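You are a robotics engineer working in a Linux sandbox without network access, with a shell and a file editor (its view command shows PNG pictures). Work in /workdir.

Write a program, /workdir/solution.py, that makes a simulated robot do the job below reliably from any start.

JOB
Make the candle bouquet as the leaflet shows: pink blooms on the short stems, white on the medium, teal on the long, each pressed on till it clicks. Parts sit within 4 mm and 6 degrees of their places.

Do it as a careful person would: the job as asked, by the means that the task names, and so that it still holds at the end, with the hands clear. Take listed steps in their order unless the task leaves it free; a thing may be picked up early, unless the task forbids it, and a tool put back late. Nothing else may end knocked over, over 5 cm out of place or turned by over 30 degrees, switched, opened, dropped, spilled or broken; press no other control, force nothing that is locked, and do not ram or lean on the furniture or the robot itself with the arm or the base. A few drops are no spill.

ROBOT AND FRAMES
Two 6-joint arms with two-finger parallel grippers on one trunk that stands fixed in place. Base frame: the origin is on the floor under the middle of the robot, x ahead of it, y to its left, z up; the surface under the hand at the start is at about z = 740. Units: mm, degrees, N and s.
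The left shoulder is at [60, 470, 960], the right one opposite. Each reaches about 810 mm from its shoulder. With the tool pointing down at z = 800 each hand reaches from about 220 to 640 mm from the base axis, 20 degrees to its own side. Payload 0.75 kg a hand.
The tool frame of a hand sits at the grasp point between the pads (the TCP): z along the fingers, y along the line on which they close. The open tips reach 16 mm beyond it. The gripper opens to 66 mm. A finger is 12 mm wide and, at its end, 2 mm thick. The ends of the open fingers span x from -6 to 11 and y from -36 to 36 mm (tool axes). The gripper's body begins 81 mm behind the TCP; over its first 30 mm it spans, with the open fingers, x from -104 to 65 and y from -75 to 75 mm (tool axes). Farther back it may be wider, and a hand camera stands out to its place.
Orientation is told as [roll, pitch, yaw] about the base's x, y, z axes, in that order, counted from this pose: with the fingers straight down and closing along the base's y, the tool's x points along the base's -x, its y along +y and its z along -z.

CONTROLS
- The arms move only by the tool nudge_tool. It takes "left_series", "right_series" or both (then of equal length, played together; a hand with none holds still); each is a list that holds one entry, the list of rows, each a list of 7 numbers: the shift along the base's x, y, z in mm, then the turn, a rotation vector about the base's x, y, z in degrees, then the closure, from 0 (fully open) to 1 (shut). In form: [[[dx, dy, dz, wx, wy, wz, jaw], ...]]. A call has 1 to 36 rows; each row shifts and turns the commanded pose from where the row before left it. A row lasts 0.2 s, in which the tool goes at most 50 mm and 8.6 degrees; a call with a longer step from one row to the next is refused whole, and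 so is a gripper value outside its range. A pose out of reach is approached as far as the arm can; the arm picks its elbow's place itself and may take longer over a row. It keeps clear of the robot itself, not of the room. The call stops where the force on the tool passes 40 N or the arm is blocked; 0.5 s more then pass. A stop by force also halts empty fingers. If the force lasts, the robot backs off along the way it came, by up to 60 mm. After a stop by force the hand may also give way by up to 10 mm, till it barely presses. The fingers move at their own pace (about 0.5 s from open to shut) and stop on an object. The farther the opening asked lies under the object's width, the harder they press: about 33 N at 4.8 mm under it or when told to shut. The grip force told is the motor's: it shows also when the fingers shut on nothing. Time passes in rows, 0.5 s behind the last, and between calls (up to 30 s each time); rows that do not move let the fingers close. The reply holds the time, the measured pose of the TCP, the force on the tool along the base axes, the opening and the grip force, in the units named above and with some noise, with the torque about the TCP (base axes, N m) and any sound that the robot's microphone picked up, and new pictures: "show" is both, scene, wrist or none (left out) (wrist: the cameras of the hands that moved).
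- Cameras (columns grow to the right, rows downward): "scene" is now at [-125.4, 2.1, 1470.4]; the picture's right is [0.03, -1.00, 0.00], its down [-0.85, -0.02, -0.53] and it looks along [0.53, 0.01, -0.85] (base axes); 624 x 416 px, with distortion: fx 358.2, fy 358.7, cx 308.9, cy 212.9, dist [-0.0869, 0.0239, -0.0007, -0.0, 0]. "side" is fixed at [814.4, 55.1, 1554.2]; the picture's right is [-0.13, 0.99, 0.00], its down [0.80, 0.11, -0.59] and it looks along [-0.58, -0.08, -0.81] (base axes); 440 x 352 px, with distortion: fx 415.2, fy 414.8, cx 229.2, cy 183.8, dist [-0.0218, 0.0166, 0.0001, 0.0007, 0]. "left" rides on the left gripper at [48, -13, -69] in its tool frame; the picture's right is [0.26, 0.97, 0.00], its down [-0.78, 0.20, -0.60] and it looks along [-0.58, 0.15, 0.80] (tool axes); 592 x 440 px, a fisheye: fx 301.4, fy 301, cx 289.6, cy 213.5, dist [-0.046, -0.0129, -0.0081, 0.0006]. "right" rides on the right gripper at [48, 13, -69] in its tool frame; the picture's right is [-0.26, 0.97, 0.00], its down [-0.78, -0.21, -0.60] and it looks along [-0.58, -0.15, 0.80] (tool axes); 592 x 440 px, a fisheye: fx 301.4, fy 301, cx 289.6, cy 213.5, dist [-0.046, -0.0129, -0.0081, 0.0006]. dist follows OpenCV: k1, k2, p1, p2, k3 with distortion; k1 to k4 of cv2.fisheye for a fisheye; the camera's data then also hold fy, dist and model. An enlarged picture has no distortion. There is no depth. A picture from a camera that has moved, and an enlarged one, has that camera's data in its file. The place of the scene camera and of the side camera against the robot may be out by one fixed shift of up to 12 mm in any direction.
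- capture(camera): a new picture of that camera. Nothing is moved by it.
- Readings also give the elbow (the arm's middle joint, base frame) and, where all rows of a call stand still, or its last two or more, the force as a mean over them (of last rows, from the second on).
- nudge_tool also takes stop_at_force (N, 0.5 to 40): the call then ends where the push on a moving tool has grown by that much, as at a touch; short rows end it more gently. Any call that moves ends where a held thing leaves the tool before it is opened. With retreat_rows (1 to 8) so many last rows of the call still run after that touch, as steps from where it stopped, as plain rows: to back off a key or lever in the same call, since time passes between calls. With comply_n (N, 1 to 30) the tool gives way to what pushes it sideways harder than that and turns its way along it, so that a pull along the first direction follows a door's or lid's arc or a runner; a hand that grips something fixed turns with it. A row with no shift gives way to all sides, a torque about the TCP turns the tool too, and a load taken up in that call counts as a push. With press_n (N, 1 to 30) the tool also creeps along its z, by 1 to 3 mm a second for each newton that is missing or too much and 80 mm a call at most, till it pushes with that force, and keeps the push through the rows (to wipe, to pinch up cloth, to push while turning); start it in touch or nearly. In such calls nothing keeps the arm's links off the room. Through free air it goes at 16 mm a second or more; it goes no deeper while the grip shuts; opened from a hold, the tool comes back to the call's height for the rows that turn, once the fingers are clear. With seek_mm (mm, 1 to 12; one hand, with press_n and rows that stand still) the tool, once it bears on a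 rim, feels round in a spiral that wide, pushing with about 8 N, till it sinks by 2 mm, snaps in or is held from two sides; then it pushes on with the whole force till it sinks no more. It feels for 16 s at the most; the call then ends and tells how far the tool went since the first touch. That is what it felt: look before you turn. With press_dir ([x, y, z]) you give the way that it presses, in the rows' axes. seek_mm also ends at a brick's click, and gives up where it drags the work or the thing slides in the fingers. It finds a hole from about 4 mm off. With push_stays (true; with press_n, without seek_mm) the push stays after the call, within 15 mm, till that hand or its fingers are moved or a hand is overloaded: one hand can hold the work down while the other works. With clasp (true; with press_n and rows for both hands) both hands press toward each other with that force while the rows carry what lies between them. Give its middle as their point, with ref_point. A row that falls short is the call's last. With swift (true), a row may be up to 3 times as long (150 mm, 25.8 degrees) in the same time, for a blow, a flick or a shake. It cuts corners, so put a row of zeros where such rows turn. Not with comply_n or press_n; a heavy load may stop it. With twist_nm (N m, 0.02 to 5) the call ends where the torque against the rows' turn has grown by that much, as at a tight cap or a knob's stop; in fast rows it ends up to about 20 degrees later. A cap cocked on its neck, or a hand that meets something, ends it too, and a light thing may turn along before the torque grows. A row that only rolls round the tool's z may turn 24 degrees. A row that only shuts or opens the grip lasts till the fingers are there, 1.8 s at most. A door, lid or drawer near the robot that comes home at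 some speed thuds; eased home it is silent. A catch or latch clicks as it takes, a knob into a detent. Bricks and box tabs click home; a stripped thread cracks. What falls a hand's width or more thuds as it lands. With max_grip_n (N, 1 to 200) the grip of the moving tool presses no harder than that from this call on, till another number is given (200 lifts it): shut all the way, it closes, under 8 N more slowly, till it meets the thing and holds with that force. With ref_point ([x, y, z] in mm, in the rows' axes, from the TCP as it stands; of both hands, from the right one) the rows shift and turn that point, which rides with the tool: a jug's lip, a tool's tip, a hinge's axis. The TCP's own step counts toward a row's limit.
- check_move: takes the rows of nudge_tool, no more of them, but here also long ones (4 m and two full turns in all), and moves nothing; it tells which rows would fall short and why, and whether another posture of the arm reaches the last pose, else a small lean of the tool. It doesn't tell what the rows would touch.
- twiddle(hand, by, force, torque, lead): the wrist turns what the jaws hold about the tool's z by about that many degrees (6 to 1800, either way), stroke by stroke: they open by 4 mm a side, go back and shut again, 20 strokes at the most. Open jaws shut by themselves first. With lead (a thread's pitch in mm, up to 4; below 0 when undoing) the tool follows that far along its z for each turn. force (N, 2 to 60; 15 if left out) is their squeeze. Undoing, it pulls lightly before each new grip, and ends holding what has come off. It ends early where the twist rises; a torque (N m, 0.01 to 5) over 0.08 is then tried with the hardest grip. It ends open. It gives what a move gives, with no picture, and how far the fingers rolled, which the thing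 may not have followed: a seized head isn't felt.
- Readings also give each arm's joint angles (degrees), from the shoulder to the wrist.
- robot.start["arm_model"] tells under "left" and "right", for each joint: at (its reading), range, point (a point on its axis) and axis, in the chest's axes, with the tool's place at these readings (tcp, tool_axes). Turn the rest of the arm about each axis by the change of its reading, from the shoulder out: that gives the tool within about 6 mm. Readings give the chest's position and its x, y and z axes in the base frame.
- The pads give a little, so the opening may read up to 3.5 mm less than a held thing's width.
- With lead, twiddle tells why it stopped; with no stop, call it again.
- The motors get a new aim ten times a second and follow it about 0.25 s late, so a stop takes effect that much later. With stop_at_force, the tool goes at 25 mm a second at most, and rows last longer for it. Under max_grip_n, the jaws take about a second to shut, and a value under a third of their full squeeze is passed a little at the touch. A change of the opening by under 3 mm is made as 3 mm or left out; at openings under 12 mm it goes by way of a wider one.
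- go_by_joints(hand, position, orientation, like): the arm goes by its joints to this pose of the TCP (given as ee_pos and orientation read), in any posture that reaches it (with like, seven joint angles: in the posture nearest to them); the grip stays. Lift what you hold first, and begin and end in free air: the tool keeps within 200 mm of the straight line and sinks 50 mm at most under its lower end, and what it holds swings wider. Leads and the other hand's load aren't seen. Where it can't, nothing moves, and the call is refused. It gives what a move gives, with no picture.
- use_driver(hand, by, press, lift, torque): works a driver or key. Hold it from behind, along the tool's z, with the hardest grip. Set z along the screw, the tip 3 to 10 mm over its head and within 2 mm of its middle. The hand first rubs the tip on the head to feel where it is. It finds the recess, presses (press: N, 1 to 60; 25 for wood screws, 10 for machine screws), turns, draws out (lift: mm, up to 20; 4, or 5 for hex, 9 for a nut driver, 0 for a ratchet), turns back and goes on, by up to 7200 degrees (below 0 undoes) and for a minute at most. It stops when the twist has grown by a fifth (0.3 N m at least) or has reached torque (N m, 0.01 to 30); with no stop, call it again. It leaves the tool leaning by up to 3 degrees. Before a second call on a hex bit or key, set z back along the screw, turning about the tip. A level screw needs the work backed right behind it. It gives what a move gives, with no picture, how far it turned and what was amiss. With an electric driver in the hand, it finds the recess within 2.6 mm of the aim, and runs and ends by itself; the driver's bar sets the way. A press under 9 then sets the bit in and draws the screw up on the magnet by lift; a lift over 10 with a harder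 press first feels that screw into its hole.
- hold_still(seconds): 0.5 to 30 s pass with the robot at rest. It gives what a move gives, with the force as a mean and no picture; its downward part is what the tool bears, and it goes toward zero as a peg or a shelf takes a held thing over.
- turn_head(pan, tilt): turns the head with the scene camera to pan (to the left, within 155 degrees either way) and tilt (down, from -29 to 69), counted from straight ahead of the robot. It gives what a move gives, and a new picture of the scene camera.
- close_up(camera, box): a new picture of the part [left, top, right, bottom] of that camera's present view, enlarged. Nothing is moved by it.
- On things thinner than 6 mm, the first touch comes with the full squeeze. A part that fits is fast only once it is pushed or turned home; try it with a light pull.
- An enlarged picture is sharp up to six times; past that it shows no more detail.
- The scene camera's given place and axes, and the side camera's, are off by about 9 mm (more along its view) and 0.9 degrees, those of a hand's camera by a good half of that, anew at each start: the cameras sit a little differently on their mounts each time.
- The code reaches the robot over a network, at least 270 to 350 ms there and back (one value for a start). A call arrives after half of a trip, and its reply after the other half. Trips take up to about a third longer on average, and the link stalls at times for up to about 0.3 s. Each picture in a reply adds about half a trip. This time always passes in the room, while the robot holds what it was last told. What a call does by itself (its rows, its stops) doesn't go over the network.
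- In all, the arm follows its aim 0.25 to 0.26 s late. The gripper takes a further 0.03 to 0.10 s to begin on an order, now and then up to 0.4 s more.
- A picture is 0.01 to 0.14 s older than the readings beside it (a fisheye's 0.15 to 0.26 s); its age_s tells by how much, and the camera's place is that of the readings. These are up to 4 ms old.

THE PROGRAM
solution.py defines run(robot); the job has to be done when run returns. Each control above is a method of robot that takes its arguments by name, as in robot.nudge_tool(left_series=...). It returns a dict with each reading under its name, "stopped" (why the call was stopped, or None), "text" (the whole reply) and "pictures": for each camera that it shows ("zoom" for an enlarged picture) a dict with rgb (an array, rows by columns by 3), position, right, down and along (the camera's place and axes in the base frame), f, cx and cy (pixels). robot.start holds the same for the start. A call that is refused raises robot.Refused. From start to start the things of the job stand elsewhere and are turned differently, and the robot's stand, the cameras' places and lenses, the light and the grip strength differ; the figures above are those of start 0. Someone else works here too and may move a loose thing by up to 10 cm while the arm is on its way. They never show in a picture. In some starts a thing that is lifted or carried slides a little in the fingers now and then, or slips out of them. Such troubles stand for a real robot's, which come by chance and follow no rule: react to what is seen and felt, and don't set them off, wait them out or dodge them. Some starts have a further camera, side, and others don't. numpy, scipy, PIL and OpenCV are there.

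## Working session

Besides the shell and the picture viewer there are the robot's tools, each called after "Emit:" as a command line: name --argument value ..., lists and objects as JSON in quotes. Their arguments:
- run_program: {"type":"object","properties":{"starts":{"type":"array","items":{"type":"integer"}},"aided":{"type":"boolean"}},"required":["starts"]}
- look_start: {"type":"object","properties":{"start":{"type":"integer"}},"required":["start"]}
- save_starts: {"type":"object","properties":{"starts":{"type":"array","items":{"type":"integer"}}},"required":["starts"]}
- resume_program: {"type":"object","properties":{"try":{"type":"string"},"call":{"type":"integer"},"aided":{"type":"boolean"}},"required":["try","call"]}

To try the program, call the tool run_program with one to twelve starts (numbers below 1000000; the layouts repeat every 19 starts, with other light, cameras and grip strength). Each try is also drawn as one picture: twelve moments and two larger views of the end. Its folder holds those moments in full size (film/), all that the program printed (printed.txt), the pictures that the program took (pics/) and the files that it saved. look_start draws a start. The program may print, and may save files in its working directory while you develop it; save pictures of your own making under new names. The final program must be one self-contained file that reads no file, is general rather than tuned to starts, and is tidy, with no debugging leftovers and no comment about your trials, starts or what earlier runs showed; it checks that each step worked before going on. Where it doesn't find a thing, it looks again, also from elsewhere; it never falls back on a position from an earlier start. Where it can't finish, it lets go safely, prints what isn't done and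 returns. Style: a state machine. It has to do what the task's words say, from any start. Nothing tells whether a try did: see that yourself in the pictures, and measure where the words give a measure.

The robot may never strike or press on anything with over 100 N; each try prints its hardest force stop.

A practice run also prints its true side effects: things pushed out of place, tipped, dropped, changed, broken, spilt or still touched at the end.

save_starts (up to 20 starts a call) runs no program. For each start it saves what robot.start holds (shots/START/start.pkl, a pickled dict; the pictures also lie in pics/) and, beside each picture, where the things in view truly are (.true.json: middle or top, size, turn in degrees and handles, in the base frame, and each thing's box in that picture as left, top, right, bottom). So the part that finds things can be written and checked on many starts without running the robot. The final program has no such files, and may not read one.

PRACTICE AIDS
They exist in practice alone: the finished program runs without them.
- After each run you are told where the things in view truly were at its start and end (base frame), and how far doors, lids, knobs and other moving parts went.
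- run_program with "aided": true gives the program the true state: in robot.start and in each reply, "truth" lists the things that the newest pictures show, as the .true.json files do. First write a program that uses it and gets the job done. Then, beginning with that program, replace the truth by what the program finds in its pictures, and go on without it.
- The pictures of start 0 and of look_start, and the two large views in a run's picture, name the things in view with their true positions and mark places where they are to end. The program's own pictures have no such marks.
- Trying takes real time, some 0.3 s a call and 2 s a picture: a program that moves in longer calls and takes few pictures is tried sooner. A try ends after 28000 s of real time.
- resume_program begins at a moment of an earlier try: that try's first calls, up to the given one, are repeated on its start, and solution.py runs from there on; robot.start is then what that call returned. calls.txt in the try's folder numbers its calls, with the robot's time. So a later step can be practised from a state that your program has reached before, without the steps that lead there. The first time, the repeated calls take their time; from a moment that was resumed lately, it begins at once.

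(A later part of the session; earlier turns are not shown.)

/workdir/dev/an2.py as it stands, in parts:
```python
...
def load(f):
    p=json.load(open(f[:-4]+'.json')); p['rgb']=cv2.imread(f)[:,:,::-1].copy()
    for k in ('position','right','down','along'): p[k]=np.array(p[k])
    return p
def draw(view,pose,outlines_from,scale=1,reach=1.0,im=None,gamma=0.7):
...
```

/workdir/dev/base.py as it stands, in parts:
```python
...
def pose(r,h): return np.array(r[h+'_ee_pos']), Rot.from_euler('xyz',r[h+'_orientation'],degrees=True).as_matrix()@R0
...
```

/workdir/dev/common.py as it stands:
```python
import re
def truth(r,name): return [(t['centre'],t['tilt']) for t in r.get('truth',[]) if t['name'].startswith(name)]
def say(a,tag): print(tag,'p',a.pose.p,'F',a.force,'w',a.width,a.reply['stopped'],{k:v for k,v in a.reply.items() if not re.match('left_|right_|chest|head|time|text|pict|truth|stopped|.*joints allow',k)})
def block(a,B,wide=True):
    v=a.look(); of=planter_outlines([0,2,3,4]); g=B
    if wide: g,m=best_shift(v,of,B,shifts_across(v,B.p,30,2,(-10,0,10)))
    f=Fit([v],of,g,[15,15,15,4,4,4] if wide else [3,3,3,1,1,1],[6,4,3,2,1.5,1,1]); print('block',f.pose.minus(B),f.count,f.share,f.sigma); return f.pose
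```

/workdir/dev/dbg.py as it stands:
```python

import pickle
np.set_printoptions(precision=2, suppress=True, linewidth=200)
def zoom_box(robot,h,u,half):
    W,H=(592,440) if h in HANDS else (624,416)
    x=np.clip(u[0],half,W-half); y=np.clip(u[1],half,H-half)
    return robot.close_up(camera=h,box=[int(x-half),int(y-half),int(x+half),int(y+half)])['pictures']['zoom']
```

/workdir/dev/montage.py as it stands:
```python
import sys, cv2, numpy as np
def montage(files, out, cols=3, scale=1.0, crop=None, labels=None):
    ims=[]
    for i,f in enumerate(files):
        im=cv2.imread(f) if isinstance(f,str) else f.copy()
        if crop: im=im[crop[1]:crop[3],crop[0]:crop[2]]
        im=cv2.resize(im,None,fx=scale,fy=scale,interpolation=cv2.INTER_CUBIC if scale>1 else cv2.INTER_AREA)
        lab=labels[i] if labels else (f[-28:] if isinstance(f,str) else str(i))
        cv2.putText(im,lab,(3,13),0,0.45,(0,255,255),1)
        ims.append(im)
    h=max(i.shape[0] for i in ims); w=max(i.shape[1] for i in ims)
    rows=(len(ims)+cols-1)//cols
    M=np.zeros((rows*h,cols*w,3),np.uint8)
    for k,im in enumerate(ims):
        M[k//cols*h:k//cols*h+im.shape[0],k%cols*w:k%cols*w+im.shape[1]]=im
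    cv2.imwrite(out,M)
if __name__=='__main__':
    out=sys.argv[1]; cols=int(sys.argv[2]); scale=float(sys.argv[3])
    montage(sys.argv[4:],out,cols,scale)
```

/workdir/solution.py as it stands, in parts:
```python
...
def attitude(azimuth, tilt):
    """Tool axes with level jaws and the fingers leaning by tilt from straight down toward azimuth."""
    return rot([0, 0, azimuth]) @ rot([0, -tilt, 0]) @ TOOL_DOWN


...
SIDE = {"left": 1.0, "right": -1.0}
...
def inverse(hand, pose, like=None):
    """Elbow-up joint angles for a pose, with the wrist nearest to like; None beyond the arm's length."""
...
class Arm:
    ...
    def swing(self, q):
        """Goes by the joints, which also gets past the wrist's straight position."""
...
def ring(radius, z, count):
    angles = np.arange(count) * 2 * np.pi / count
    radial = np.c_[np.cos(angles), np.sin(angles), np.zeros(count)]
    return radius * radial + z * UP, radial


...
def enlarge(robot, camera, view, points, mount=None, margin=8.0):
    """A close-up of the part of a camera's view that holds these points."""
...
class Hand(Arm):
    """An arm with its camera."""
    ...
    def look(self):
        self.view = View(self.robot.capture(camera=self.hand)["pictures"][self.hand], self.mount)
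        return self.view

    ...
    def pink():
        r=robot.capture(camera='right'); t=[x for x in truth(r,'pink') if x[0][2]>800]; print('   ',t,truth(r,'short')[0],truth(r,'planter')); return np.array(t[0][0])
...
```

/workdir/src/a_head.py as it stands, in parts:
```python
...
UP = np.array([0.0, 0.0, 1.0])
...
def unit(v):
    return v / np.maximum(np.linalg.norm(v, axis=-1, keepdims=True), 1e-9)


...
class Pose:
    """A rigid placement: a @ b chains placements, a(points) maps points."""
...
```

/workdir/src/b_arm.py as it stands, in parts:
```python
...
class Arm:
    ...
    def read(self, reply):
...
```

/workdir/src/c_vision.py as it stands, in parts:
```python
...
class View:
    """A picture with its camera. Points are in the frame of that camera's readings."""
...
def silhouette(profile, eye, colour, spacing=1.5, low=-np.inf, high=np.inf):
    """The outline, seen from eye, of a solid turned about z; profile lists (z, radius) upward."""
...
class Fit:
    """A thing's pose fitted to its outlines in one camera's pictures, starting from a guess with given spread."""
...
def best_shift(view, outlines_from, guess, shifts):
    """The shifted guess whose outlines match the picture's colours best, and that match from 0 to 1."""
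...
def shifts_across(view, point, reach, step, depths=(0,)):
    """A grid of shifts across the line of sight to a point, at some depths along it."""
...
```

```bash
cd /workdir
cat > /tmp/a.py <<'E'
exec(open('/workdir/dev/an2.py').read())
ims=[]
for s in (5,18):
    lg=pickle.load(open(f'/workdir/runs/009_start{s}/log.pkl','rb'))
    print([v['name'] for v in lg['views']])
    for v in lg['views'][::2]: ims.append(np.ascontiguousarray(v['pics'][2]['rgb'][:,:,::-1]))
montage(ims[:12],'/tmp/m.png',4,0.55)
E
python3 /tmp/a.py
```

```text
['pink', 'pink', 'pink', 'pink', 'pink', 'white', 'white', 'white', 'white', 'white', 'teal', 'teal', 'teal', 'teal', 'teal']
['pink', 'white', 'white', 'white', 'white', 'white', 'teal', 'teal', 'teal', 'teal', 'teal']
```

View /tmp/m.png

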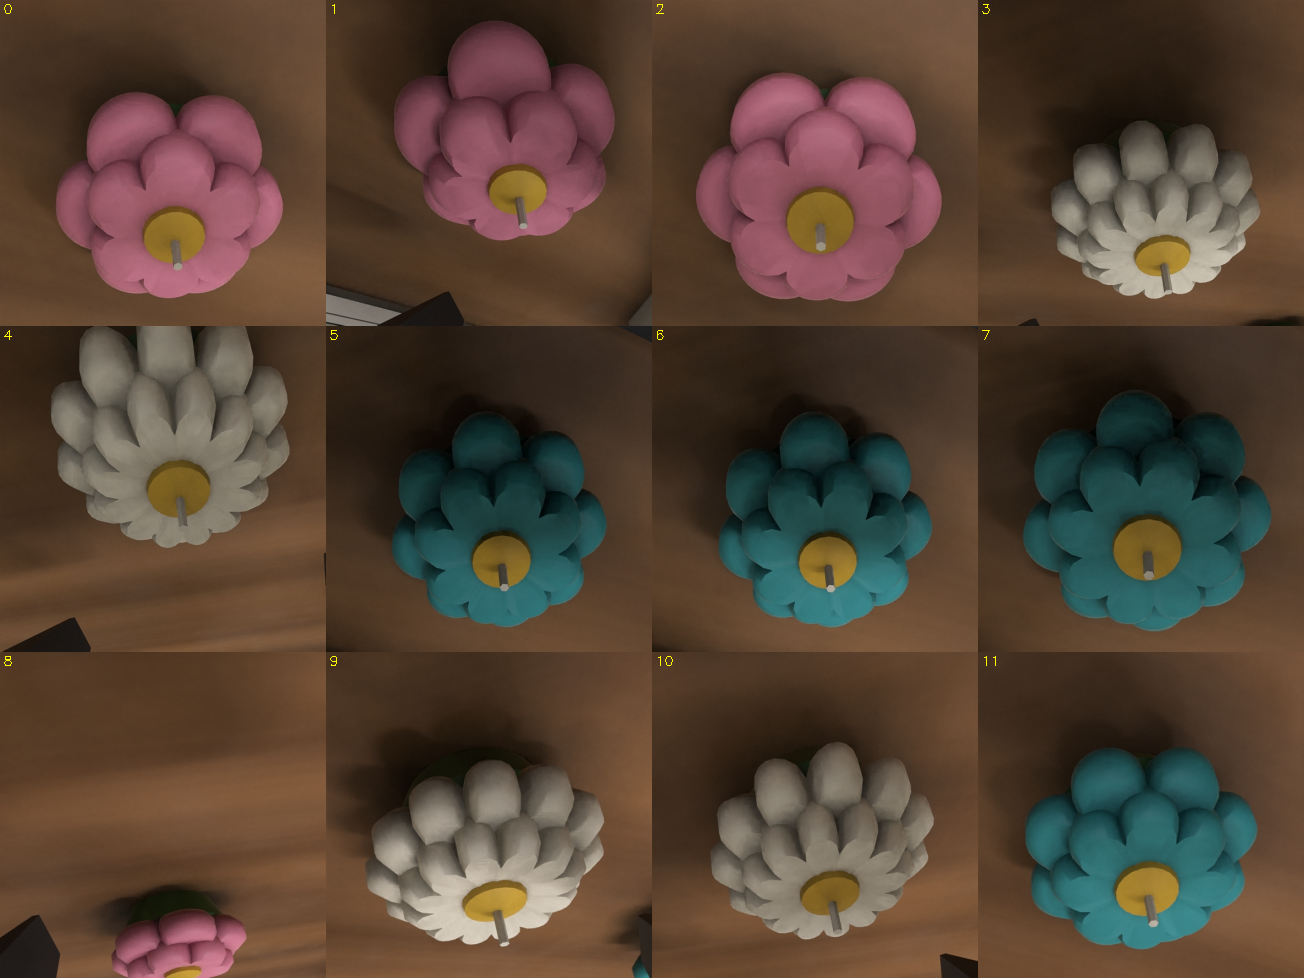

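```bash
cd /workdir && cat > /tmp/a.py <<'E'
exec(open('/workdir/dev/an2.py').read())
data=[]
for s in (5,18):
    lg=pickle.load(open(f'/workdir/runs/009_start{s}/log.pkl','rb')); m=Pose(*lg['mount'])
    for v in lg['views']:
        if s==18 and v['name']=='pink': continue
        data.append((s,v['name'],View(v['pics'][1],m),v['D']))
def fit(z,D,prof):
    of=lambda eye:[silhouette(prof,eye,'yellow',spacing=1)]
    g=Pose(D-25*UP); g,m=best_shift(z,of,g,shifts_across(z,D,3,.5,np.arange(-30,31,4)))
    return Fit([z],of,g,[20,20,20,4,4,.01],[1.5,1,.6,.4,.4,.4]),of
for h in (0.8,1.0,1.2,1.4,1.6):
    fs=[fit(z,D,[(24,6),(24+h,6),(26,0.8)])[0] for s,n,z,D in data]
    print(h,np.mean([f.share for f in fs]), np.round([np.degrees(f.pose.R[:,2]@unit((f.pose.p-d[2].cam.p)*[1,1,0])) for f,d in zip(fs,data)],1))
ims=[]
for s,n,z,D in data:
    f,of=fit(z,D,[(24,6),(25.2,6),(26,.8)]); print(s,n,f.pose.p,f.pose.R[:,2],f.share,f.sigma,np.linalg.norm(f.pose.p-z.cam.p))
    ims.append(draw(z,f.pose,of,reach=.4)[100:-100,100:-100])
montage(ims[1::3][:8],'/tmp/m.png',4,0.85)
E
python3 /tmp/a.py
```

```text
0.8 0.8215638927153391 [ 3.9  3.7  3.2  3.5  3.7 -1.6 -2.4 -2.7 -1.4 -0.8 -2.6 -2.3 -2.5 -2.  -2.6 -0.7 -1.4 -1.3 -1.7 -2.2 -2.5 -2.3 -2.1 -2.9 -3.9]
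1.0 0.8448218674877778 [ 4.5  4.3  4.   4.2  4.4 -1.9 -1.9 -2.4 -1.8  0.2 -1.4 -1.7 -3.  -2.  -2.7 -0.6 -1.1 -0.8 -2.  -1.6 -2.1 -1.7 -1.7 -2.6 -3.7]
1.2 0.8631618183291468 [ 5.1  4.8  4.6  4.9  5.  -1.7 -1.3 -2.1 -1.4 -2.5 -1.3 -0.7 -2.3 -1.8 -2.8 -0.3 -0.5  0.  -1.4 -1.  -1.7 -0.8 -0.9 -2.2 -3.1]
1.4 0.85445966021122 [ 5.5  5.5  5.2  5.5  5.6 -1.  -0.5 -1.3 -0.9 -1.2 -1.8 -1.6 -1.7 -1.  -2.2 -0.3  0.1  0.8 -0.8 -0.5 -0.8 -0.1 -0.1 -1.5 -2.2]
1.6 0.8457553412743428 [ 6.1  5.9  5.8 -0.7  5.9 -0.4  0.3 -0.3 -0.2 -1.  -1.1 -1.  -0.8 -1.1 -1.5  0.6  1.2  1.6  0.2 -0.5 -0.2  0.8  0.8 -0.6 -1.7]
5 pink [ 409.33 -208.48  742.81] [0.08 0.04 1.  ] 0.9523809523809523 [0.78 0.53 0.67 0.96 0.98 0.01] 133.37027682351965
5 pink [ 410.49 -207.83  742.24] [0.07 0.04 1.  ] 0.813953488372093 [0.78 0.5  0.5  0.65 0.67 0.01] 112.7305043812326
5 pink [ 412.45 -208.97  743.22] [0.05 0.06 1.  ] 0.8571428571428571 [0.54 0.58 0.43 0.77 0.78 0.01] 98.93722694102001
5 pink [ 410.48 -209.41  742.6 ] [0.07 0.04 1.  ] 0.8571428571428571 [0.66 0.45 0.45 0.77 0.79 0.01] 99.74814154216087
5 pink [ 409.41 -208.41  743.15] [0.08 0.03 1.  ] 0.9767441860465116 [0.77 0.63 0.68 1.36 1.29 0.01] 139.44422296865002
5 white [ 329.66 -295.42  745.56] [-0.03 -0.    1.  ] 0.8837209302325582 [0.95 0.65 0.67 1.35 1.34 0.01] 133.595621826648
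5 white [ 328.99 -295.46  744.14] [-0.02 -0.01  1.  ] 0.9047619047619048 [0.82 0.46 0.44 0.79 0.83 0.01] 109.32782778632246
5 white [ 331.55 -295.46  744.06] [-0.03 -0.03  1.  ] 0.8372093023255814 [0.7  0.69 0.46 1.02 1.07 0.01] 98.15199295187168
5 white [ 329.75 -293.69  744.56] [-0.03 -0.    1.  ] 0.8780487804878049 [0.86 0.43 0.46 1.05 1.07 0.01] 97.59436865990716
5 white [ 333.86 -292.69  745.64] [-0.04 -0.01  1.  ] 0.9285714285714286 [0.99 0.75 0.64 1.72 1.64 0.01] 128.44467143698998
5 teal [ 233.62 -344.98  746.15] [-0.03  0.    1.  ] 0.8571428571428571 [1.   0.76 0.71 1.62 1.5  0.01] 139.35170238106315
5 teal [ 233.26 -345.21  746.64] [-0.02  0.01  1.  ] 0.8604651162790697 [0.92 0.7  0.68 1.48 1.37 0.01] 137.8767025241576
5 teal [ 234.31 -344.67  745.46] [-0.04 -0.02  1.  ] 0.8571428571428571 [0.97 0.76 0.7  1.55 1.46 0.01] 138.3124566849102
5 teal [ 234.78 -345.24  745.91] [-0.03 -0.01  1.  ] 0.9047619047619048 [0.99 0.7  0.69 1.47 1.46 0.01] 132.1618698795772
5 teal [ 234.82 -344.    745.05] [-0.04 -0.03  1.  ] 0.8837209302325582 [1.02 0.84 0.65 1.82 1.78 0.01] 133.31138376366084
18 white [ 289.54 -249.69  744.07] [-0.03  0.03  1.  ] 0.9047619047619048 [0.97 0.72 0.77 1.05 1.14 0.01] 141.96912844945288
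18 white [ 285.43 -244.41  741.83] [-0.03  0.02  1.  ] 0.813953488372093 [0.77 0.63 0.42 0.66 0.68 0.01] 119.15543507499817
18 white [ 287.7  -248.82  741.8 ] [-0.04  0.02  1.  ] 0.8571428571428571 [0.5  0.71 0.41 0.74 0.76 0.01] 104.90692167023579
18 white [ 288.93 -240.69  743.48] [-0.03  0.01  1.  ] 0.8837209302325582 [0.81 0.38 0.4  0.79 0.78 0.01] 102.55390577323264
18 white [ 296.43 -246.1   746.15] [-0.03  0.02  1.  ] 0.8809523809523809 [0.89 0.68 0.69 1.23 1.22 0.01] 138.9498483789405
18 teal [ 320.15 -149.04  742.95] [-0.05  0.01  1.  ] 0.8604651162790697 [0.85 0.8  0.71 1.12 1.09 0.01] 141.23442138313712
18 teal [ 315.39 -145.6   741.25] [-0.04  0.02  1.  ] 0.7142857142857143 [0.82 0.79 0.5  0.74 0.77 0.01] 118.26174871637238
18 teal [ 319.84 -148.05  740.61] [-0.06  0.01  1.  ] 0.7441860465116279 [0.47 0.81 0.43 0.85 0.8  0.01] 105.62562459329912
18 teal [ 318.95 -140.28  743.4 ] [-0.04  0.01  1.  ] 0.8333333333333334 [0.8  0.43 0.39 0.78 0.8  0.01] 103.62452778177902
18 teal [ 326.2  -143.8   744.21] [-0.06 -0.01  1.  ] 0.8333333333333334 [0.9  0.78 0.68 1.29 1.25 0.01] 137.78559918576445
```

View /tmp/m.png

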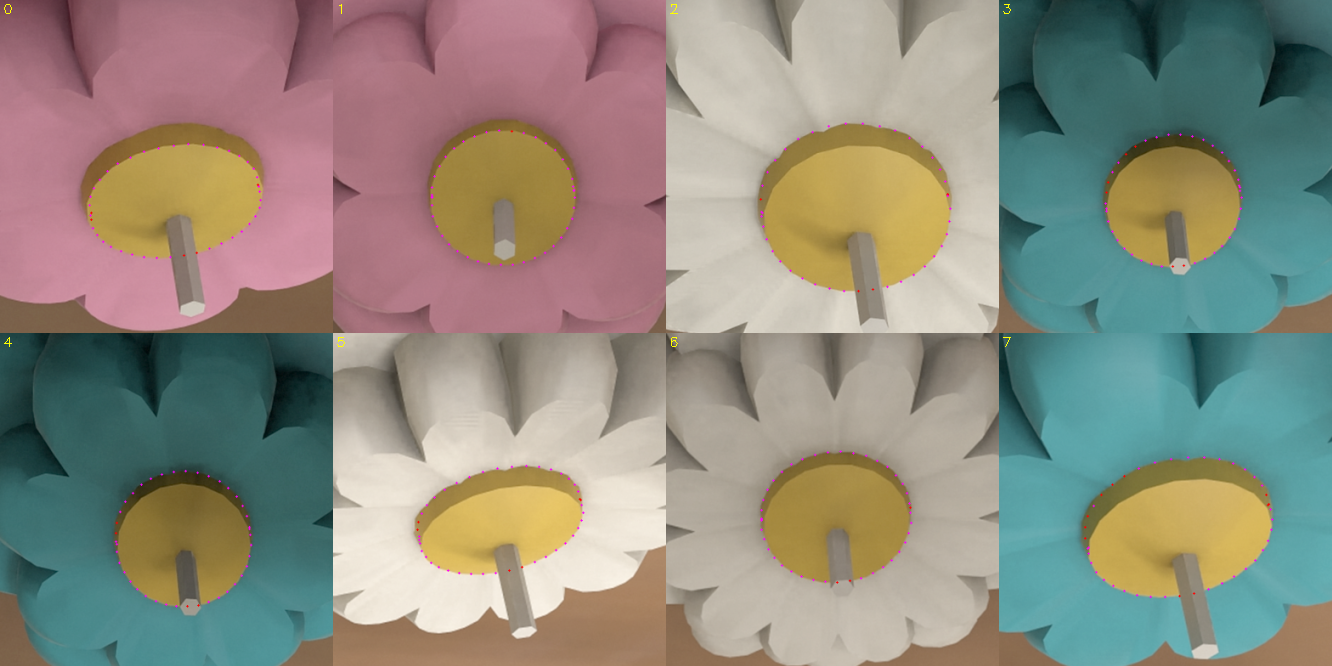

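```bash
cd /workdir
cat > dev/e9.py <<'E'
def run(robot):
    L,R=Hand(robot,'left'),Hand(robot,'right')
    log=dict(fingers=[])
    for a in (L,R):
        log['fingers'].append((a.hand,robot.start['pictures'][a.hand],a.pose.p,a.pose.R))
        a.swing(inverse(a.hand,Pose([300,400*SIDE[a.hand],1050],attitude(-20*SIDE[a.hand],0)),a.q))
        log['fingers'].append((a.hand,a.look().picture,a.pose.p,a.pose.R))
    r=robot.turn_head(pan=0,tilt=54); v=View(r['pictures']['scene']); T=r['truth']
    log['scene']=v.picture; log['truth']=T
    def z(points,m): return enlarge(robot,'scene',v,points,margin=m).picture
    log['planter']=z([np.array(t['centre'])+d for t in T if t['name'].startswith('planter') for d in np.r_[ring(85,30,8)[0],ring(85,-30,8)[0]]],10)
    log['rack']=z([[*t['centre'][:2],h] for t in T if 'stem' in t['name'] for h in t['foot_top_z']],15)
    log['blooms']=[(t['name'],t['centre'],z([t['centre']],0)) for t in T if 'bloom' in t['name']][::2]
    pickle.dump(log,open('log.pkl','wb'))
E
cat src/*.py dev/dbg.py dev/common.py dev/e9.py > solution.py
```

```text
(no output)
```

Emit:
run_program --starts '[19,20,21,22,23,24,25,26,27,28,29,30]' --aided true

```text
start 19: the program ran to its end; ended at 10 s after 12 calls; force stops 0; side effects: none; picture: runs/011_start19/film.png
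truly, at the start (base frame, mm): planter block middle [455.0, 44.0, 770.0], turned 79.0 degrees; short stem middle [310.0, 210.0, 792.0], turned -90.0 degrees; short stem middle [355.0, 210.0, 792.0], turned -90.0 degrees; medium stem middle [399.0, 210.0, 807.0], turned -90.0 degrees; medium stem middle [446.0, 211.0, 807.0], turned -90.0 degrees; long stem middle [492.0, 209.0, 822.0], turned -90.0 degrees; pink bloom candle middle [309.0, -139.0, 753.0], turned 49.0 degrees; pink bloom candle middle [421.0, -117.0, 753.0], turned -10.0 degrees; white bloom candle middle [251.0, 25.0, 753.0], turned 3.0 degrees; white bloom candle middle [506.0, -233.0, 753.0], turned -73.0 degrees; teal bloom candle middle [316.0, -26.0, 753.0], turned 175.0 degrees; bouquet leaflet middle [665.0, -27.0, 873.0], turned -91.0 degrees
truly, at the end (base frame, mm): planter block middle [455.0, 44.0, 770.0], turned 79.0 degrees; short stem middle [310.0, 210.0, 792.0], turned -90.0 degrees; short stem middle [355.0, 210.0, 792.0], turned -90.0 degrees; medium stem middle [399.0, 210.0, 807.0], turned -90.0 degrees; medium stem middle [446.0, 211.0, 807.0], turned -90.0 degrees; long stem middle [492.0, 209.0, 822.0], turned -90.0 degrees; pink bloom candle middle [309.0, -139.0, 753.0], turned 49.0 degrees; pink bloom candle middle [421.0, -117.0, 753.0], turned -10.0 degrees; white bloom candle middle [251.0, 25.0, 753.0], turned 3.0 degrees; white bloom candle middle [506.0, -233.0, 753.0], turned -73.0 degrees; teal bloom candle middle [316.0, -26.0, 753.0], turned 175.0 degrees; silicone plug middle [500.0, -663.0, 753.0], turned -90.0 degrees

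start 20: the program ran to its end; ended at 11 s after 12 calls; force stops 0; side effects: none; picture: runs/011_start20/film.png
truly, at the start (base frame, mm): planter block middle [433.0, -36.0, 770.0], turned -71.0 degrees; short stem middle [310.0, 110.0, 792.0], turned -90.0 degrees; short stem middle [355.0, 110.0, 792.0], turned -90.0 degrees; medium stem middle [399.0, 110.0, 807.0], turned -90.0 degrees; medium stem middle [446.0, 111.0, 807.0], turned -90.0 degrees; long stem middle [492.0, 109.0, 822.0], turned -90.0 degrees; pink bloom candle middle [288.0, 57.0, 753.0], turned 89.0 degrees; pink bloom candle middle [316.0, -294.0, 753.0], turned -59.0 degrees; white bloom candle middle [315.0, -380.0, 753.0], turned 61.0 degrees; white bloom candle middle [492.0, -243.0, 753.0], turned 107.0 degrees; teal bloom candle middle [338.0, -189.0, 753.0], turned -82.0 degrees; bouquet leaflet middle [708.0, -82.0, 873.0], turned -74.0 degrees
truly, at the end (base frame, mm): planter block middle [433.0, -36.0, 770.0], turned -71.0 degrees; short stem middle [310.0, 110.0, 792.0], turned -90.0 degrees; short stem middle [355.0, 110.0, 792.0], turned -90.0 degrees; medium stem middle [399.0, 110.0, 807.0], turned -90.0 degrees; medium stem middle [446.0, 111.0, 807.0], turned -90.0 degrees; long stem middle [492.0, 109.0, 822.0], turned -90.0 degrees; pink bloom candle middle [288.0, 57.0, 753.0], turned 89.0 degrees; pink bloom candle middle [316.0, -294.0, 753.0], turned -59.0 degrees; white bloom candle middle [315.0, -380.0, 753.0], turned 61.0 degrees; white bloom candle middle [492.0, -243.0, 753.0], turned 107.0 degrees; teal bloom candle middle [338.0, -189.0, 753.0], turned -82.0 degrees

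start 21: the program ran to its end; ended at 11 s after 12 calls; force stops 0; side effects: none; picture: runs/011_start21/film.png
truly, at the start (base frame, mm): planter block middle [443.0, -61.0, 770.0], turned 86.0 degrees; short stem middle [360.0, 160.0, 792.0], turned -90.0 degrees; short stem middle [405.0, 160.0, 792.0], turned -90.0 degrees; medium stem middle [449.0, 160.0, 807.0], turned -90.0 degrees; medium stem middle [496.0, 161.0, 807.0], turned -90.0 degrees; long stem middle [542.0, 159.0, 822.0], turned -90.0 degrees; pink bloom candle middle [558.0, 10.0, 753.0], turned -102.0 degrees; pink bloom candle middle [460.0, -272.0, 753.0], turned 138.0 degrees; white bloom candle middle [400.0, 49.0, 753.0], turned 100.0 degrees; white bloom candle middle [576.0, -63.0, 753.0], turned 86.0 degrees; teal bloom candle middle [313.0, -206.0, 753.0], turned -66.0 degrees
truly, at the end (base frame, mm): planter block middle [443.0, -61.0, 770.0], turned 86.0 degrees; short stem middle [360.0, 160.0, 792.0], turned -90.0 degrees; short stem middle [405.0, 160.0, 792.0], turned -90.0 degrees; medium stem middle [449.0, 160.0, 807.0], turned -90.0 degrees; medium stem middle [496.0, 161.0, 807.0], turned -90.0 degrees; long stem middle [542.0, 159.0, 822.0], turned -90.0 degrees; pink bloom candle middle [558.0, 10.0, 753.0], turned -102.0 degrees; pink bloom candle middle [460.0, -272.0, 753.0], turned 138.0 degrees; white bloom candle middle [400.0, 49.0, 753.0], turned 100.0 degrees; white bloom candle middle [576.0, -63.0, 753.0], turned 86.0 degrees; teal bloom candle middle [313.0, -206.0, 753.0], turned -66.0 degrees

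start 22: the program ran to its end; ended at 10 s after 12 calls; force stops 0; side effects: none; picture: runs/011_start22/film.png
truly, at the start (base frame, mm): planter block middle [452.0, 28.0, 770.0], turned -105.0 degrees; short stem middle [310.0, 160.0, 792.0], turned -90.0 degrees; short stem middle [355.0, 160.0, 792.0], turned -90.0 degrees; medium stem middle [399.0, 160.0, 807.0], turned -90.0 degrees; medium stem middle [446.0, 161.0, 807.0], turned -90.0 degrees; long stem middle [492.0, 159.0, 822.0], turned -90.0 degrees; pink bloom candle middle [468.0, -281.0, 753.0], turned 62.0 degrees; pink bloom candle middle [376.0, -94.0, 753.0], turned -115.0 degrees; white bloom candle middle [370.0, -170.0, 753.0], turned 168.0 degrees; white bloom candle middle [263.0, -257.0, 753.0], turned 96.0 degrees; teal bloom candle middle [281.0, -114.0, 753.0], turned -128.0 degrees; bouquet leaflet middle [709.0, -76.0, 873.0], turned -71.0 degrees
truly, at the end (base frame, mm): planter block middle [452.0, 28.0, 770.0], turned -105.0 degrees; short stem middle [310.0, 160.0, 792.0], turned -90.0 degrees; short stem middle [355.0, 160.0, 792.0], turned -90.0 degrees; medium stem middle [399.0, 160.0, 807.0], turned -90.0 degrees; medium stem middle [446.0, 161.0, 807.0], turned -90.0 degrees; long stem middle [492.0, 159.0, 822.0], turned -90.0 degrees; pink bloom candle middle [468.0, -281.0, 753.0], turned 62.0 degrees; pink bloom candle middle [376.0, -94.0, 753.0], turned -115.0 degrees; white bloom candle middle [370.0, -170.0, 753.0], turned 168.0 degrees; white bloom candle middle [263.0, -257.0, 753.0], turned 96.0 degrees; teal bloom candle middle [281.0, -114.0, 753.0], turned -128.0 degrees

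start 23: the program ran to its end; ended at 10 s after 12 calls; force stops 0; side effects: none; picture: runs/011_start23/film.png
truly, at the start (base frame, mm): planter block middle [401.0, 23.0, 770.0], turned -176.0 degrees; short stem middle [410.0, 110.0, 792.0], turned -90.0 degrees; short stem middle [455.0, 110.0, 792.0], turned -90.0 degrees; medium stem middle [499.0, 110.0, 807.0], turned -90.0 degrees; medium stem middle [546.0, 111.0, 807.0], turned -90.0 degrees; long stem middle [592.0, 109.0, 822.0], turned -90.0 degrees; pink bloom candle middle [340.0, -376.0, 753.0], turned 100.0 degrees; pink bloom candle middle [538.0, -159.0, 753.0], turned -121.0 degrees; white bloom candle middle [459.0, -225.0, 753.0], turned -50.0 degrees; white bloom candle middle [574.0, 25.0, 753.0], turned -61.0 degrees; teal bloom candle middle [348.0, -238.0, 753.0], turned -147.0 degrees
truly, at the end (base frame, mm): planter block middle [401.0, 23.0, 770.0], turned -176.0 degrees; short stem middle [410.0, 110.0, 792.0], turned -90.0 degrees; short stem middle [455.0, 110.0, 792.0], turned -90.0 degrees; medium stem middle [499.0, 110.0, 807.0], turned -90.0 degrees; medium stem middle [546.0, 111.0, 807.0], turned -90.0 degrees; long stem middle [592.0, 109.0, 822.0], turned -90.0 degrees; pink bloom candle middle [340.0, -376.0, 753.0], turned 100.0 degrees; pink bloom candle middle [538.0, -159.0, 753.0], turned -121.0 degrees; white bloom candle middle [459.0, -225.0, 753.0], turned -50.0 degrees; white bloom candle middle [574.0, 25.0, 753.0], turned -61.0 degrees; teal bloom candle middle [348.0, -238.0, 753.0], turned -147.0 degrees

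start 24: the program ran to its end; ended at 10 s after 12 calls; force stops 0; side effects: none; picture: runs/011_start24/film.png
truly, at the start (base frame, mm): planter block middle [383.0, -50.0, 770.0], turned 127.0 degrees; short stem middle [260.0, 110.0, 792.0], turned -90.0 degrees; short stem middle [305.0, 110.0, 792.0], turned -90.0 degrees; medium stem middle [349.0, 110.0, 807.0], turned -90.0 degrees; medium stem middle [396.0, 111.0, 807.0], turned -90.0 degrees; long stem middle [442.0, 109.0, 822.0], turned -90.0 degrees; pink bloom candle middle [319.0, -175.0, 753.0], turned 176.0 degrees; pink bloom candle middle [409.0, -210.0, 753.0], turned -133.0 degrees; white bloom candle middle [311.0, -376.0, 753.0], turned -37.0 degrees; white bloom candle middle [329.0, -296.0, 753.0], turned 25.0 degrees; teal bloom candle middle [233.0, -346.0, 753.0], turned 71.0 degrees; bouquet leaflet middle [616.0, -95.0, 873.0], turned -96.0 degrees
truly, at the end (base frame, mm): planter block middle [383.0, -50.0, 770.0], turned 127.0 degrees; short stem middle [260.0, 110.0, 792.0], turned -90.0 degrees; short stem middle [305.0, 110.0, 792.0], turned -90.0 degrees; medium stem middle [349.0, 110.0, 807.0], turned -90.0 degrees; medium stem middle [396.0, 111.0, 807.0], turned -90.0 degrees; long stem middle [442.0, 109.0, 822.0], turned -90.0 degrees; pink bloom candle middle [319.0, -175.0, 753.0], turned 176.0 degrees; pink bloom candle middle [409.0, -210.0, 753.0], turned -133.0 degrees; white bloom candle middle [311.0, -376.0, 753.0], turned -37.0 degrees; white bloom candle middle [329.0, -296.0, 753.0], turned 25.0 degrees; teal bloom candle middle [233.0, -346.0, 753.0], turned 71.0 degrees

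start 25: the program ran to its end; ended at 11 s after 12 calls; force stops 0; side effects: none; picture: runs/011_start25/film.png
truly, at the start (base frame, mm): planter block middle [360.0, -80.0, 770.0], turned -90.0 degrees; short stem middle [260.0, 110.0, 792.0], turned -90.0 degrees; short stem middle [305.0, 110.0, 792.0], turned -90.0 degrees; medium stem middle [349.0, 110.0, 807.0], turned -90.0 degrees; medium stem middle [396.0, 111.0, 807.0], turned -90.0 degrees; long stem middle [442.0, 109.0, 822.0], turned -90.0 degrees; pink bloom candle middle [269.0, -193.0, 753.0], turned 39.0 degrees; pink bloom candle middle [310.0, -293.0, 753.0], turned 16.0 degrees; white bloom candle middle [480.0, -72.0, 753.0], turned 104.0 degrees; white bloom candle middle [405.0, -374.0, 753.0], turned -26.0 degrees; teal bloom candle middle [388.0, 29.0, 753.0], turned -80.0 degrees; bouquet leaflet middle [665.0, -59.0, 873.0], turned -90.0 degrees
truly, at the end (base frame, mm): planter block middle [360.0, -80.0, 770.0], turned -90.0 degrees; short stem middle [260.0, 110.0, 792.0], turned -90.0 degrees; short stem middle [305.0, 110.0, 792.0], turned -90.0 degrees; medium stem middle [349.0, 110.0, 807.0], turned -90.0 degrees; medium stem middle [396.0, 111.0, 807.0], turned -90.0 degrees; long stem middle [442.0, 109.0, 822.0], turned -90.0 degrees; pink bloom candle middle [269.0, -193.0, 753.0], turned 39.0 degrees; pink bloom candle middle [310.0, -293.0, 753.0], turned 16.0 degrees; white bloom candle middle [480.0, -72.0, 753.0], turned 104.0 degrees; white bloom candle middle [405.0, -374.0, 753.0], turned -26.0 degrees; teal bloom candle middle [388.0, 29.0, 753.0], turned -80.0 degrees

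start 26: the program ran to its end; ended at 10 s after 12 calls; force stops 0; side effects: none; picture: runs/011_start26/film.png
truly, at the start (base frame, mm): planter block middle [455.0, 58.0, 770.0], turned 6.0 degrees; short stem middle [360.0, 210.0, 792.0], turned -90.0 degrees; short stem middle [405.0, 210.0, 792.0], turned -90.0 degrees; medium stem middle [449.0, 210.0, 807.0], turned -90.0 degrees; medium stem middle [496.0, 211.0, 807.0], turned -90.0 degrees; long stem middle [542.0, 209.0, 822.0], turned -90.0 degrees; pink bloom candle middle [293.0, -184.0, 753.0], turned -55.0 degrees; pink bloom candle middle [508.0, -75.0, 753.0], turned 13.0 degrees; white bloom candle middle [434.0, -159.0, 753.0], turned 110.0 degrees; white bloom candle middle [355.0, -269.0, 753.0], turned 65.0 degrees; teal bloom candle middle [483.0, -267.0, 753.0], turned -134.0 degrees
truly, at the end (base frame, mm): planter block middle [455.0, 58.0, 770.0], turned 6.0 degrees; short stem middle [360.0, 210.0, 792.0], turned -90.0 degrees; short stem middle [405.0, 210.0, 792.0], turned -90.0 degrees; medium stem middle [449.0, 210.0, 807.0], turned -90.0 degrees; medium stem middle [496.0, 211.0, 807.0], turned -90.0 degrees; long stem middle [542.0, 209.0, 822.0], turned -90.0 degrees; pink bloom candle middle [293.0, -184.0, 753.0], turned -55.0 degrees; pink bloom candle middle [508.0, -75.0, 753.0], turned 13.0 degrees; white bloom candle middle [434.0, -159.0, 753.0], turned 110.0 degrees; white bloom candle middle [355.0, -269.0, 753.0], turned 65.0 degrees; teal bloom candle middle [483.0, -267.0, 753.0], turned -134.0 degrees

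start 27: the program ran to its end; ended at 10 s after 12 calls; force stops 0; side effects: none; picture: runs/011_start27/film.png
truly, at the start (base frame, mm): planter block middle [422.0, 13.0, 770.0], turned 94.0 degrees; short stem middle [310.0, 260.0, 792.0], turned -90.0 degrees; short stem middle [355.0, 260.0, 792.0], turned -90.0 degrees; medium stem middle [399.0, 260.0, 807.0], turned -90.0 degrees; medium stem middle [445.0, 261.0, 807.0], turned -90.0 degrees; long stem middle [492.0, 259.0, 822.0], turned -90.0 degrees; pink bloom candle middle [313.0, 182.0, 753.0], turned -96.0 degrees; pink bloom candle middle [327.0, -131.0, 753.0], turned -139.0 degrees; white bloom candle middle [448.0, 149.0, 753.0], turned 145.0 degrees; white bloom candle middle [410.0, -223.0, 753.0], turned 92.0 degrees; teal bloom candle middle [288.0, 31.0, 753.0], turned 47.0 degrees; bouquet leaflet middle [700.0, 92.0, 873.0], turned -72.0 degrees
truly, at the end (base frame, mm): planter block middle [422.0, 13.0, 770.0], turned 94.0 degrees; short stem middle [310.0, 260.0, 792.0], turned -90.0 degrees; short stem middle [355.0, 260.0, 792.0], turned -90.0 degrees; medium stem middle [399.0, 260.0, 807.0], turned -90.0 degrees; medium stem middle [445.0, 261.0, 807.0], turned -90.0 degrees; long stem middle [492.0, 259.0, 822.0], turned -90.0 degrees; pink bloom candle middle [313.0, 182.0, 753.0], turned -96.0 degrees; pink bloom candle middle [327.0, -131.0, 753.0], turned -139.0 degrees; white bloom candle middle [448.0, 149.0, 753.0], turned 145.0 degrees; white bloom candle middle [410.0, -223.0, 753.0], turned 92.0 degrees; teal bloom candle middle [288.0, 31.0, 753.0], turned 47.0 degrees; silicone plug middle [500.0, -613.0, 753.0], turned -90.0 degrees

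start 28: the program ran to its end; ended at 9 s after 12 calls; force stops 0; side effects: none; picture: runs/011_start28/film.png
truly, at the start (base frame, mm): planter block middle [403.0, -5.0, 770.0], turned -7.0 degrees; short stem middle [360.0, 160.0, 792.0], turned -90.0 degrees; short stem middle [405.0, 160.0, 792.0], turned -90.0 degrees; medium stem middle [449.0, 160.0, 807.0], turned -90.0 degrees; medium stem middle [496.0, 161.0, 807.0], turned -90.0 degrees; long stem middle [542.0, 159.0, 822.0], turned -90.0 degrees; pink bloom candle middle [325.0, -294.0, 753.0], turned -165.0 degrees; pink bloom candle middle [423.0, -210.0, 753.0], turned -55.0 degrees; white bloom candle middle [558.0, -89.0, 753.0], turned 80.0 degrees; white bloom candle middle [568.0, -181.0, 753.0], turned 89.0 degrees; teal bloom candle middle [435.0, -303.0, 753.0], turned 113.0 degrees; bouquet leaflet middle [762.0, -23.0, 873.0], turned -98.0 degrees
truly, at the end (base frame, mm): planter block middle [403.0, -5.0, 770.0], turned -7.0 degrees; short stem middle [360.0, 160.0, 792.0], turned -90.0 degrees; short stem middle [405.0, 160.0, 792.0], turned -90.0 degrees; medium stem middle [449.0, 160.0, 807.0], turned -90.0 degrees; medium stem middle [496.0, 161.0, 807.0], turned -90.0 degrees; long stem middle [542.0, 159.0, 822.0], turned -90.0 degrees; pink bloom candle middle [325.0, -294.0, 753.0], turned -165.0 degrees; pink bloom candle middle [423.0, -210.0, 753.0], turned -55.0 degrees; white bloom candle middle [558.0, -89.0, 753.0], turned 80.0 degrees; white bloom candle middle [568.0, -181.0, 753.0], turned 89.0 degrees; teal bloom candle middle [435.0, -303.0, 753.0], turned 113.0 degrees

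start 29: the program ran to its end; ended at 10 s after 12 calls; force stops 0; side effects: none; picture: runs/011_start29/film.png
truly, at the start (base frame, mm): planter block middle [421.0, 66.0, 770.0], turned -9.0 degrees; short stem middle [260.0, 260.0, 792.0], turned -90.0 degrees; short stem middle [305.0, 260.0, 792.0], turned -90.0 degrees; medium stem middle [349.0, 260.0, 807.0], turned -90.0 degrees; medium stem middle [396.0, 261.0, 807.0], turned -90.0 degrees; long stem middle [442.0, 259.0, 822.0], turned -90.0 degrees; pink bloom candle middle [218.0, 154.0, 753.0], turned -109.0 degrees; pink bloom candle middle [264.0, 1.0, 753.0], turned 20.0 degrees; white bloom candle middle [373.0, -199.0, 753.0], turned 41.0 degrees; white bloom candle middle [263.0, -131.0, 753.0], turned -23.0 degrees; teal bloom candle middle [411.0, -80.0, 753.0], turned -136.0 degrees; bouquet leaflet middle [652.0, 136.0, 873.0], turned -82.0 degrees
truly, at the end (base frame, mm): planter block middle [421.0, 66.0, 770.0], turned -9.0 degrees; short stem middle [260.0, 260.0, 792.0], turned -90.0 degrees; short stem middle [305.0, 260.0, 792.0], turned -90.0 degrees; medium stem middle [349.0, 260.0, 807.0], turned -90.0 degrees; medium stem middle [396.0, 261.0, 807.0], turned -90.0 degrees; long stem middle [442.0, 259.0, 822.0], turned -90.0 degrees; pink bloom candle middle [218.0, 154.0, 753.0], turned -109.0 degrees; pink bloom candle middle [264.0, 1.0, 753.0], turned 20.0 degrees; white bloom candle middle [373.0, -199.0, 753.0], turned 41.0 degrees; white bloom candle middle [263.0, -131.0, 753.0], turned -23.0 degrees; teal bloom candle middle [411.0, -80.0, 753.0], turned -136.0 degrees; silicone plug middle [450.0, -613.0, 753.0], turned -90.0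 degrees; silicone plug middle [522.0, -613.0, 753.0], turned -90.0 degrees; silicone plug middle [450.0, -685.0, 753.0], turned -90.0 degrees

start 30: the program ran to its end; ended at 11 s after 12 calls; force stops 0; side effects: none; picture: runs/011_start30/film.png
truly, at the start (base frame, mm): planter block middle [393.0, 165.0, 770.0], turned -87.0 degrees; short stem middle [310.0, 260.0, 792.0], turned -90.0 degrees; short stem middle [355.0, 260.0, 792.0], turned -90.0 degrees; medium stem middle [399.0, 260.0, 807.0], turned -90.0 degrees; medium stem middle [445.0, 261.0, 807.0], turned -90.0 degrees; long stem middle [492.0, 259.0, 822.0], turned -90.0 degrees; pink bloom candle middle [272.0, 119.0, 753.0], turned 57.0 degrees; pink bloom candle middle [465.0, -46.0, 753.0], turned -68.0 degrees; white bloom candle middle [296.0, 4.0, 753.0], turned 78.0 degrees; white bloom candle middle [351.0, -90.0, 753.0], turned -46.0 degrees; teal bloom candle middle [500.0, -220.0, 753.0], turned -62.0 degrees; bouquet leaflet middle [698.0, 136.0, 873.0], turned -85.0 degrees
truly, at the end (base frame, mm): planter block middle [393.0, 165.0, 770.0], turned -87.0 degrees; short stem middle [310.0, 260.0, 792.0], turned -90.0 degrees; short stem middle [355.0, 260.0, 792.0], turned -90.0 degrees; medium stem middle [399.0, 260.0, 807.0], turned -90.0 degrees; medium stem middle [445.0, 261.0, 807.0], turned -90.0 degrees; long stem middle [492.0, 259.0, 822.0], turned -90.0 degrees; pink bloom candle middle [272.0, 119.0, 753.0], turned 57.0 degrees; pink bloom candle middle [465.0, -46.0, 753.0], turned -68.0 degrees; white bloom candle middle [296.0, 4.0, 753.0], turned 78.0 degrees; white bloom candle middle [351.0, -90.0, 753.0], turned -46.0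 degrees; teal bloom candle middle [500.0, -220.0, 753.0], turned -62.0 degrees; silicone plug middle [500.0, -613.0, 753.0], turned -90.0 degrees
```

```bash
cd /workdir && cat > /tmp/a.py <<'E'
exec(open('/workdir/dev/an2.py').read())
ims=[];zs=[]
for s in range(19,31):
    lg=pickle.load(open(f'/workdir/runs/011_start{s}/log.pkl','rb'))
    ims.append(np.ascontiguousarray(lg['scene']['rgb'][20:330,110:550,::-1]))
    if s in (20,23,25,30): zs+= [np.ascontiguousarray(p['rgb'][:,:,::-1]) for p in (lg['planter'],lg['rack'],lg['blooms'][1][2])]
montage(ims,'/tmp/m.png',3,1.0)
montage(zs,'/tmp/n.png',6,0.36); print(zs[0].shape)
E
python3 /tmp/a.py
```

```text
(414, 624, 3)
```

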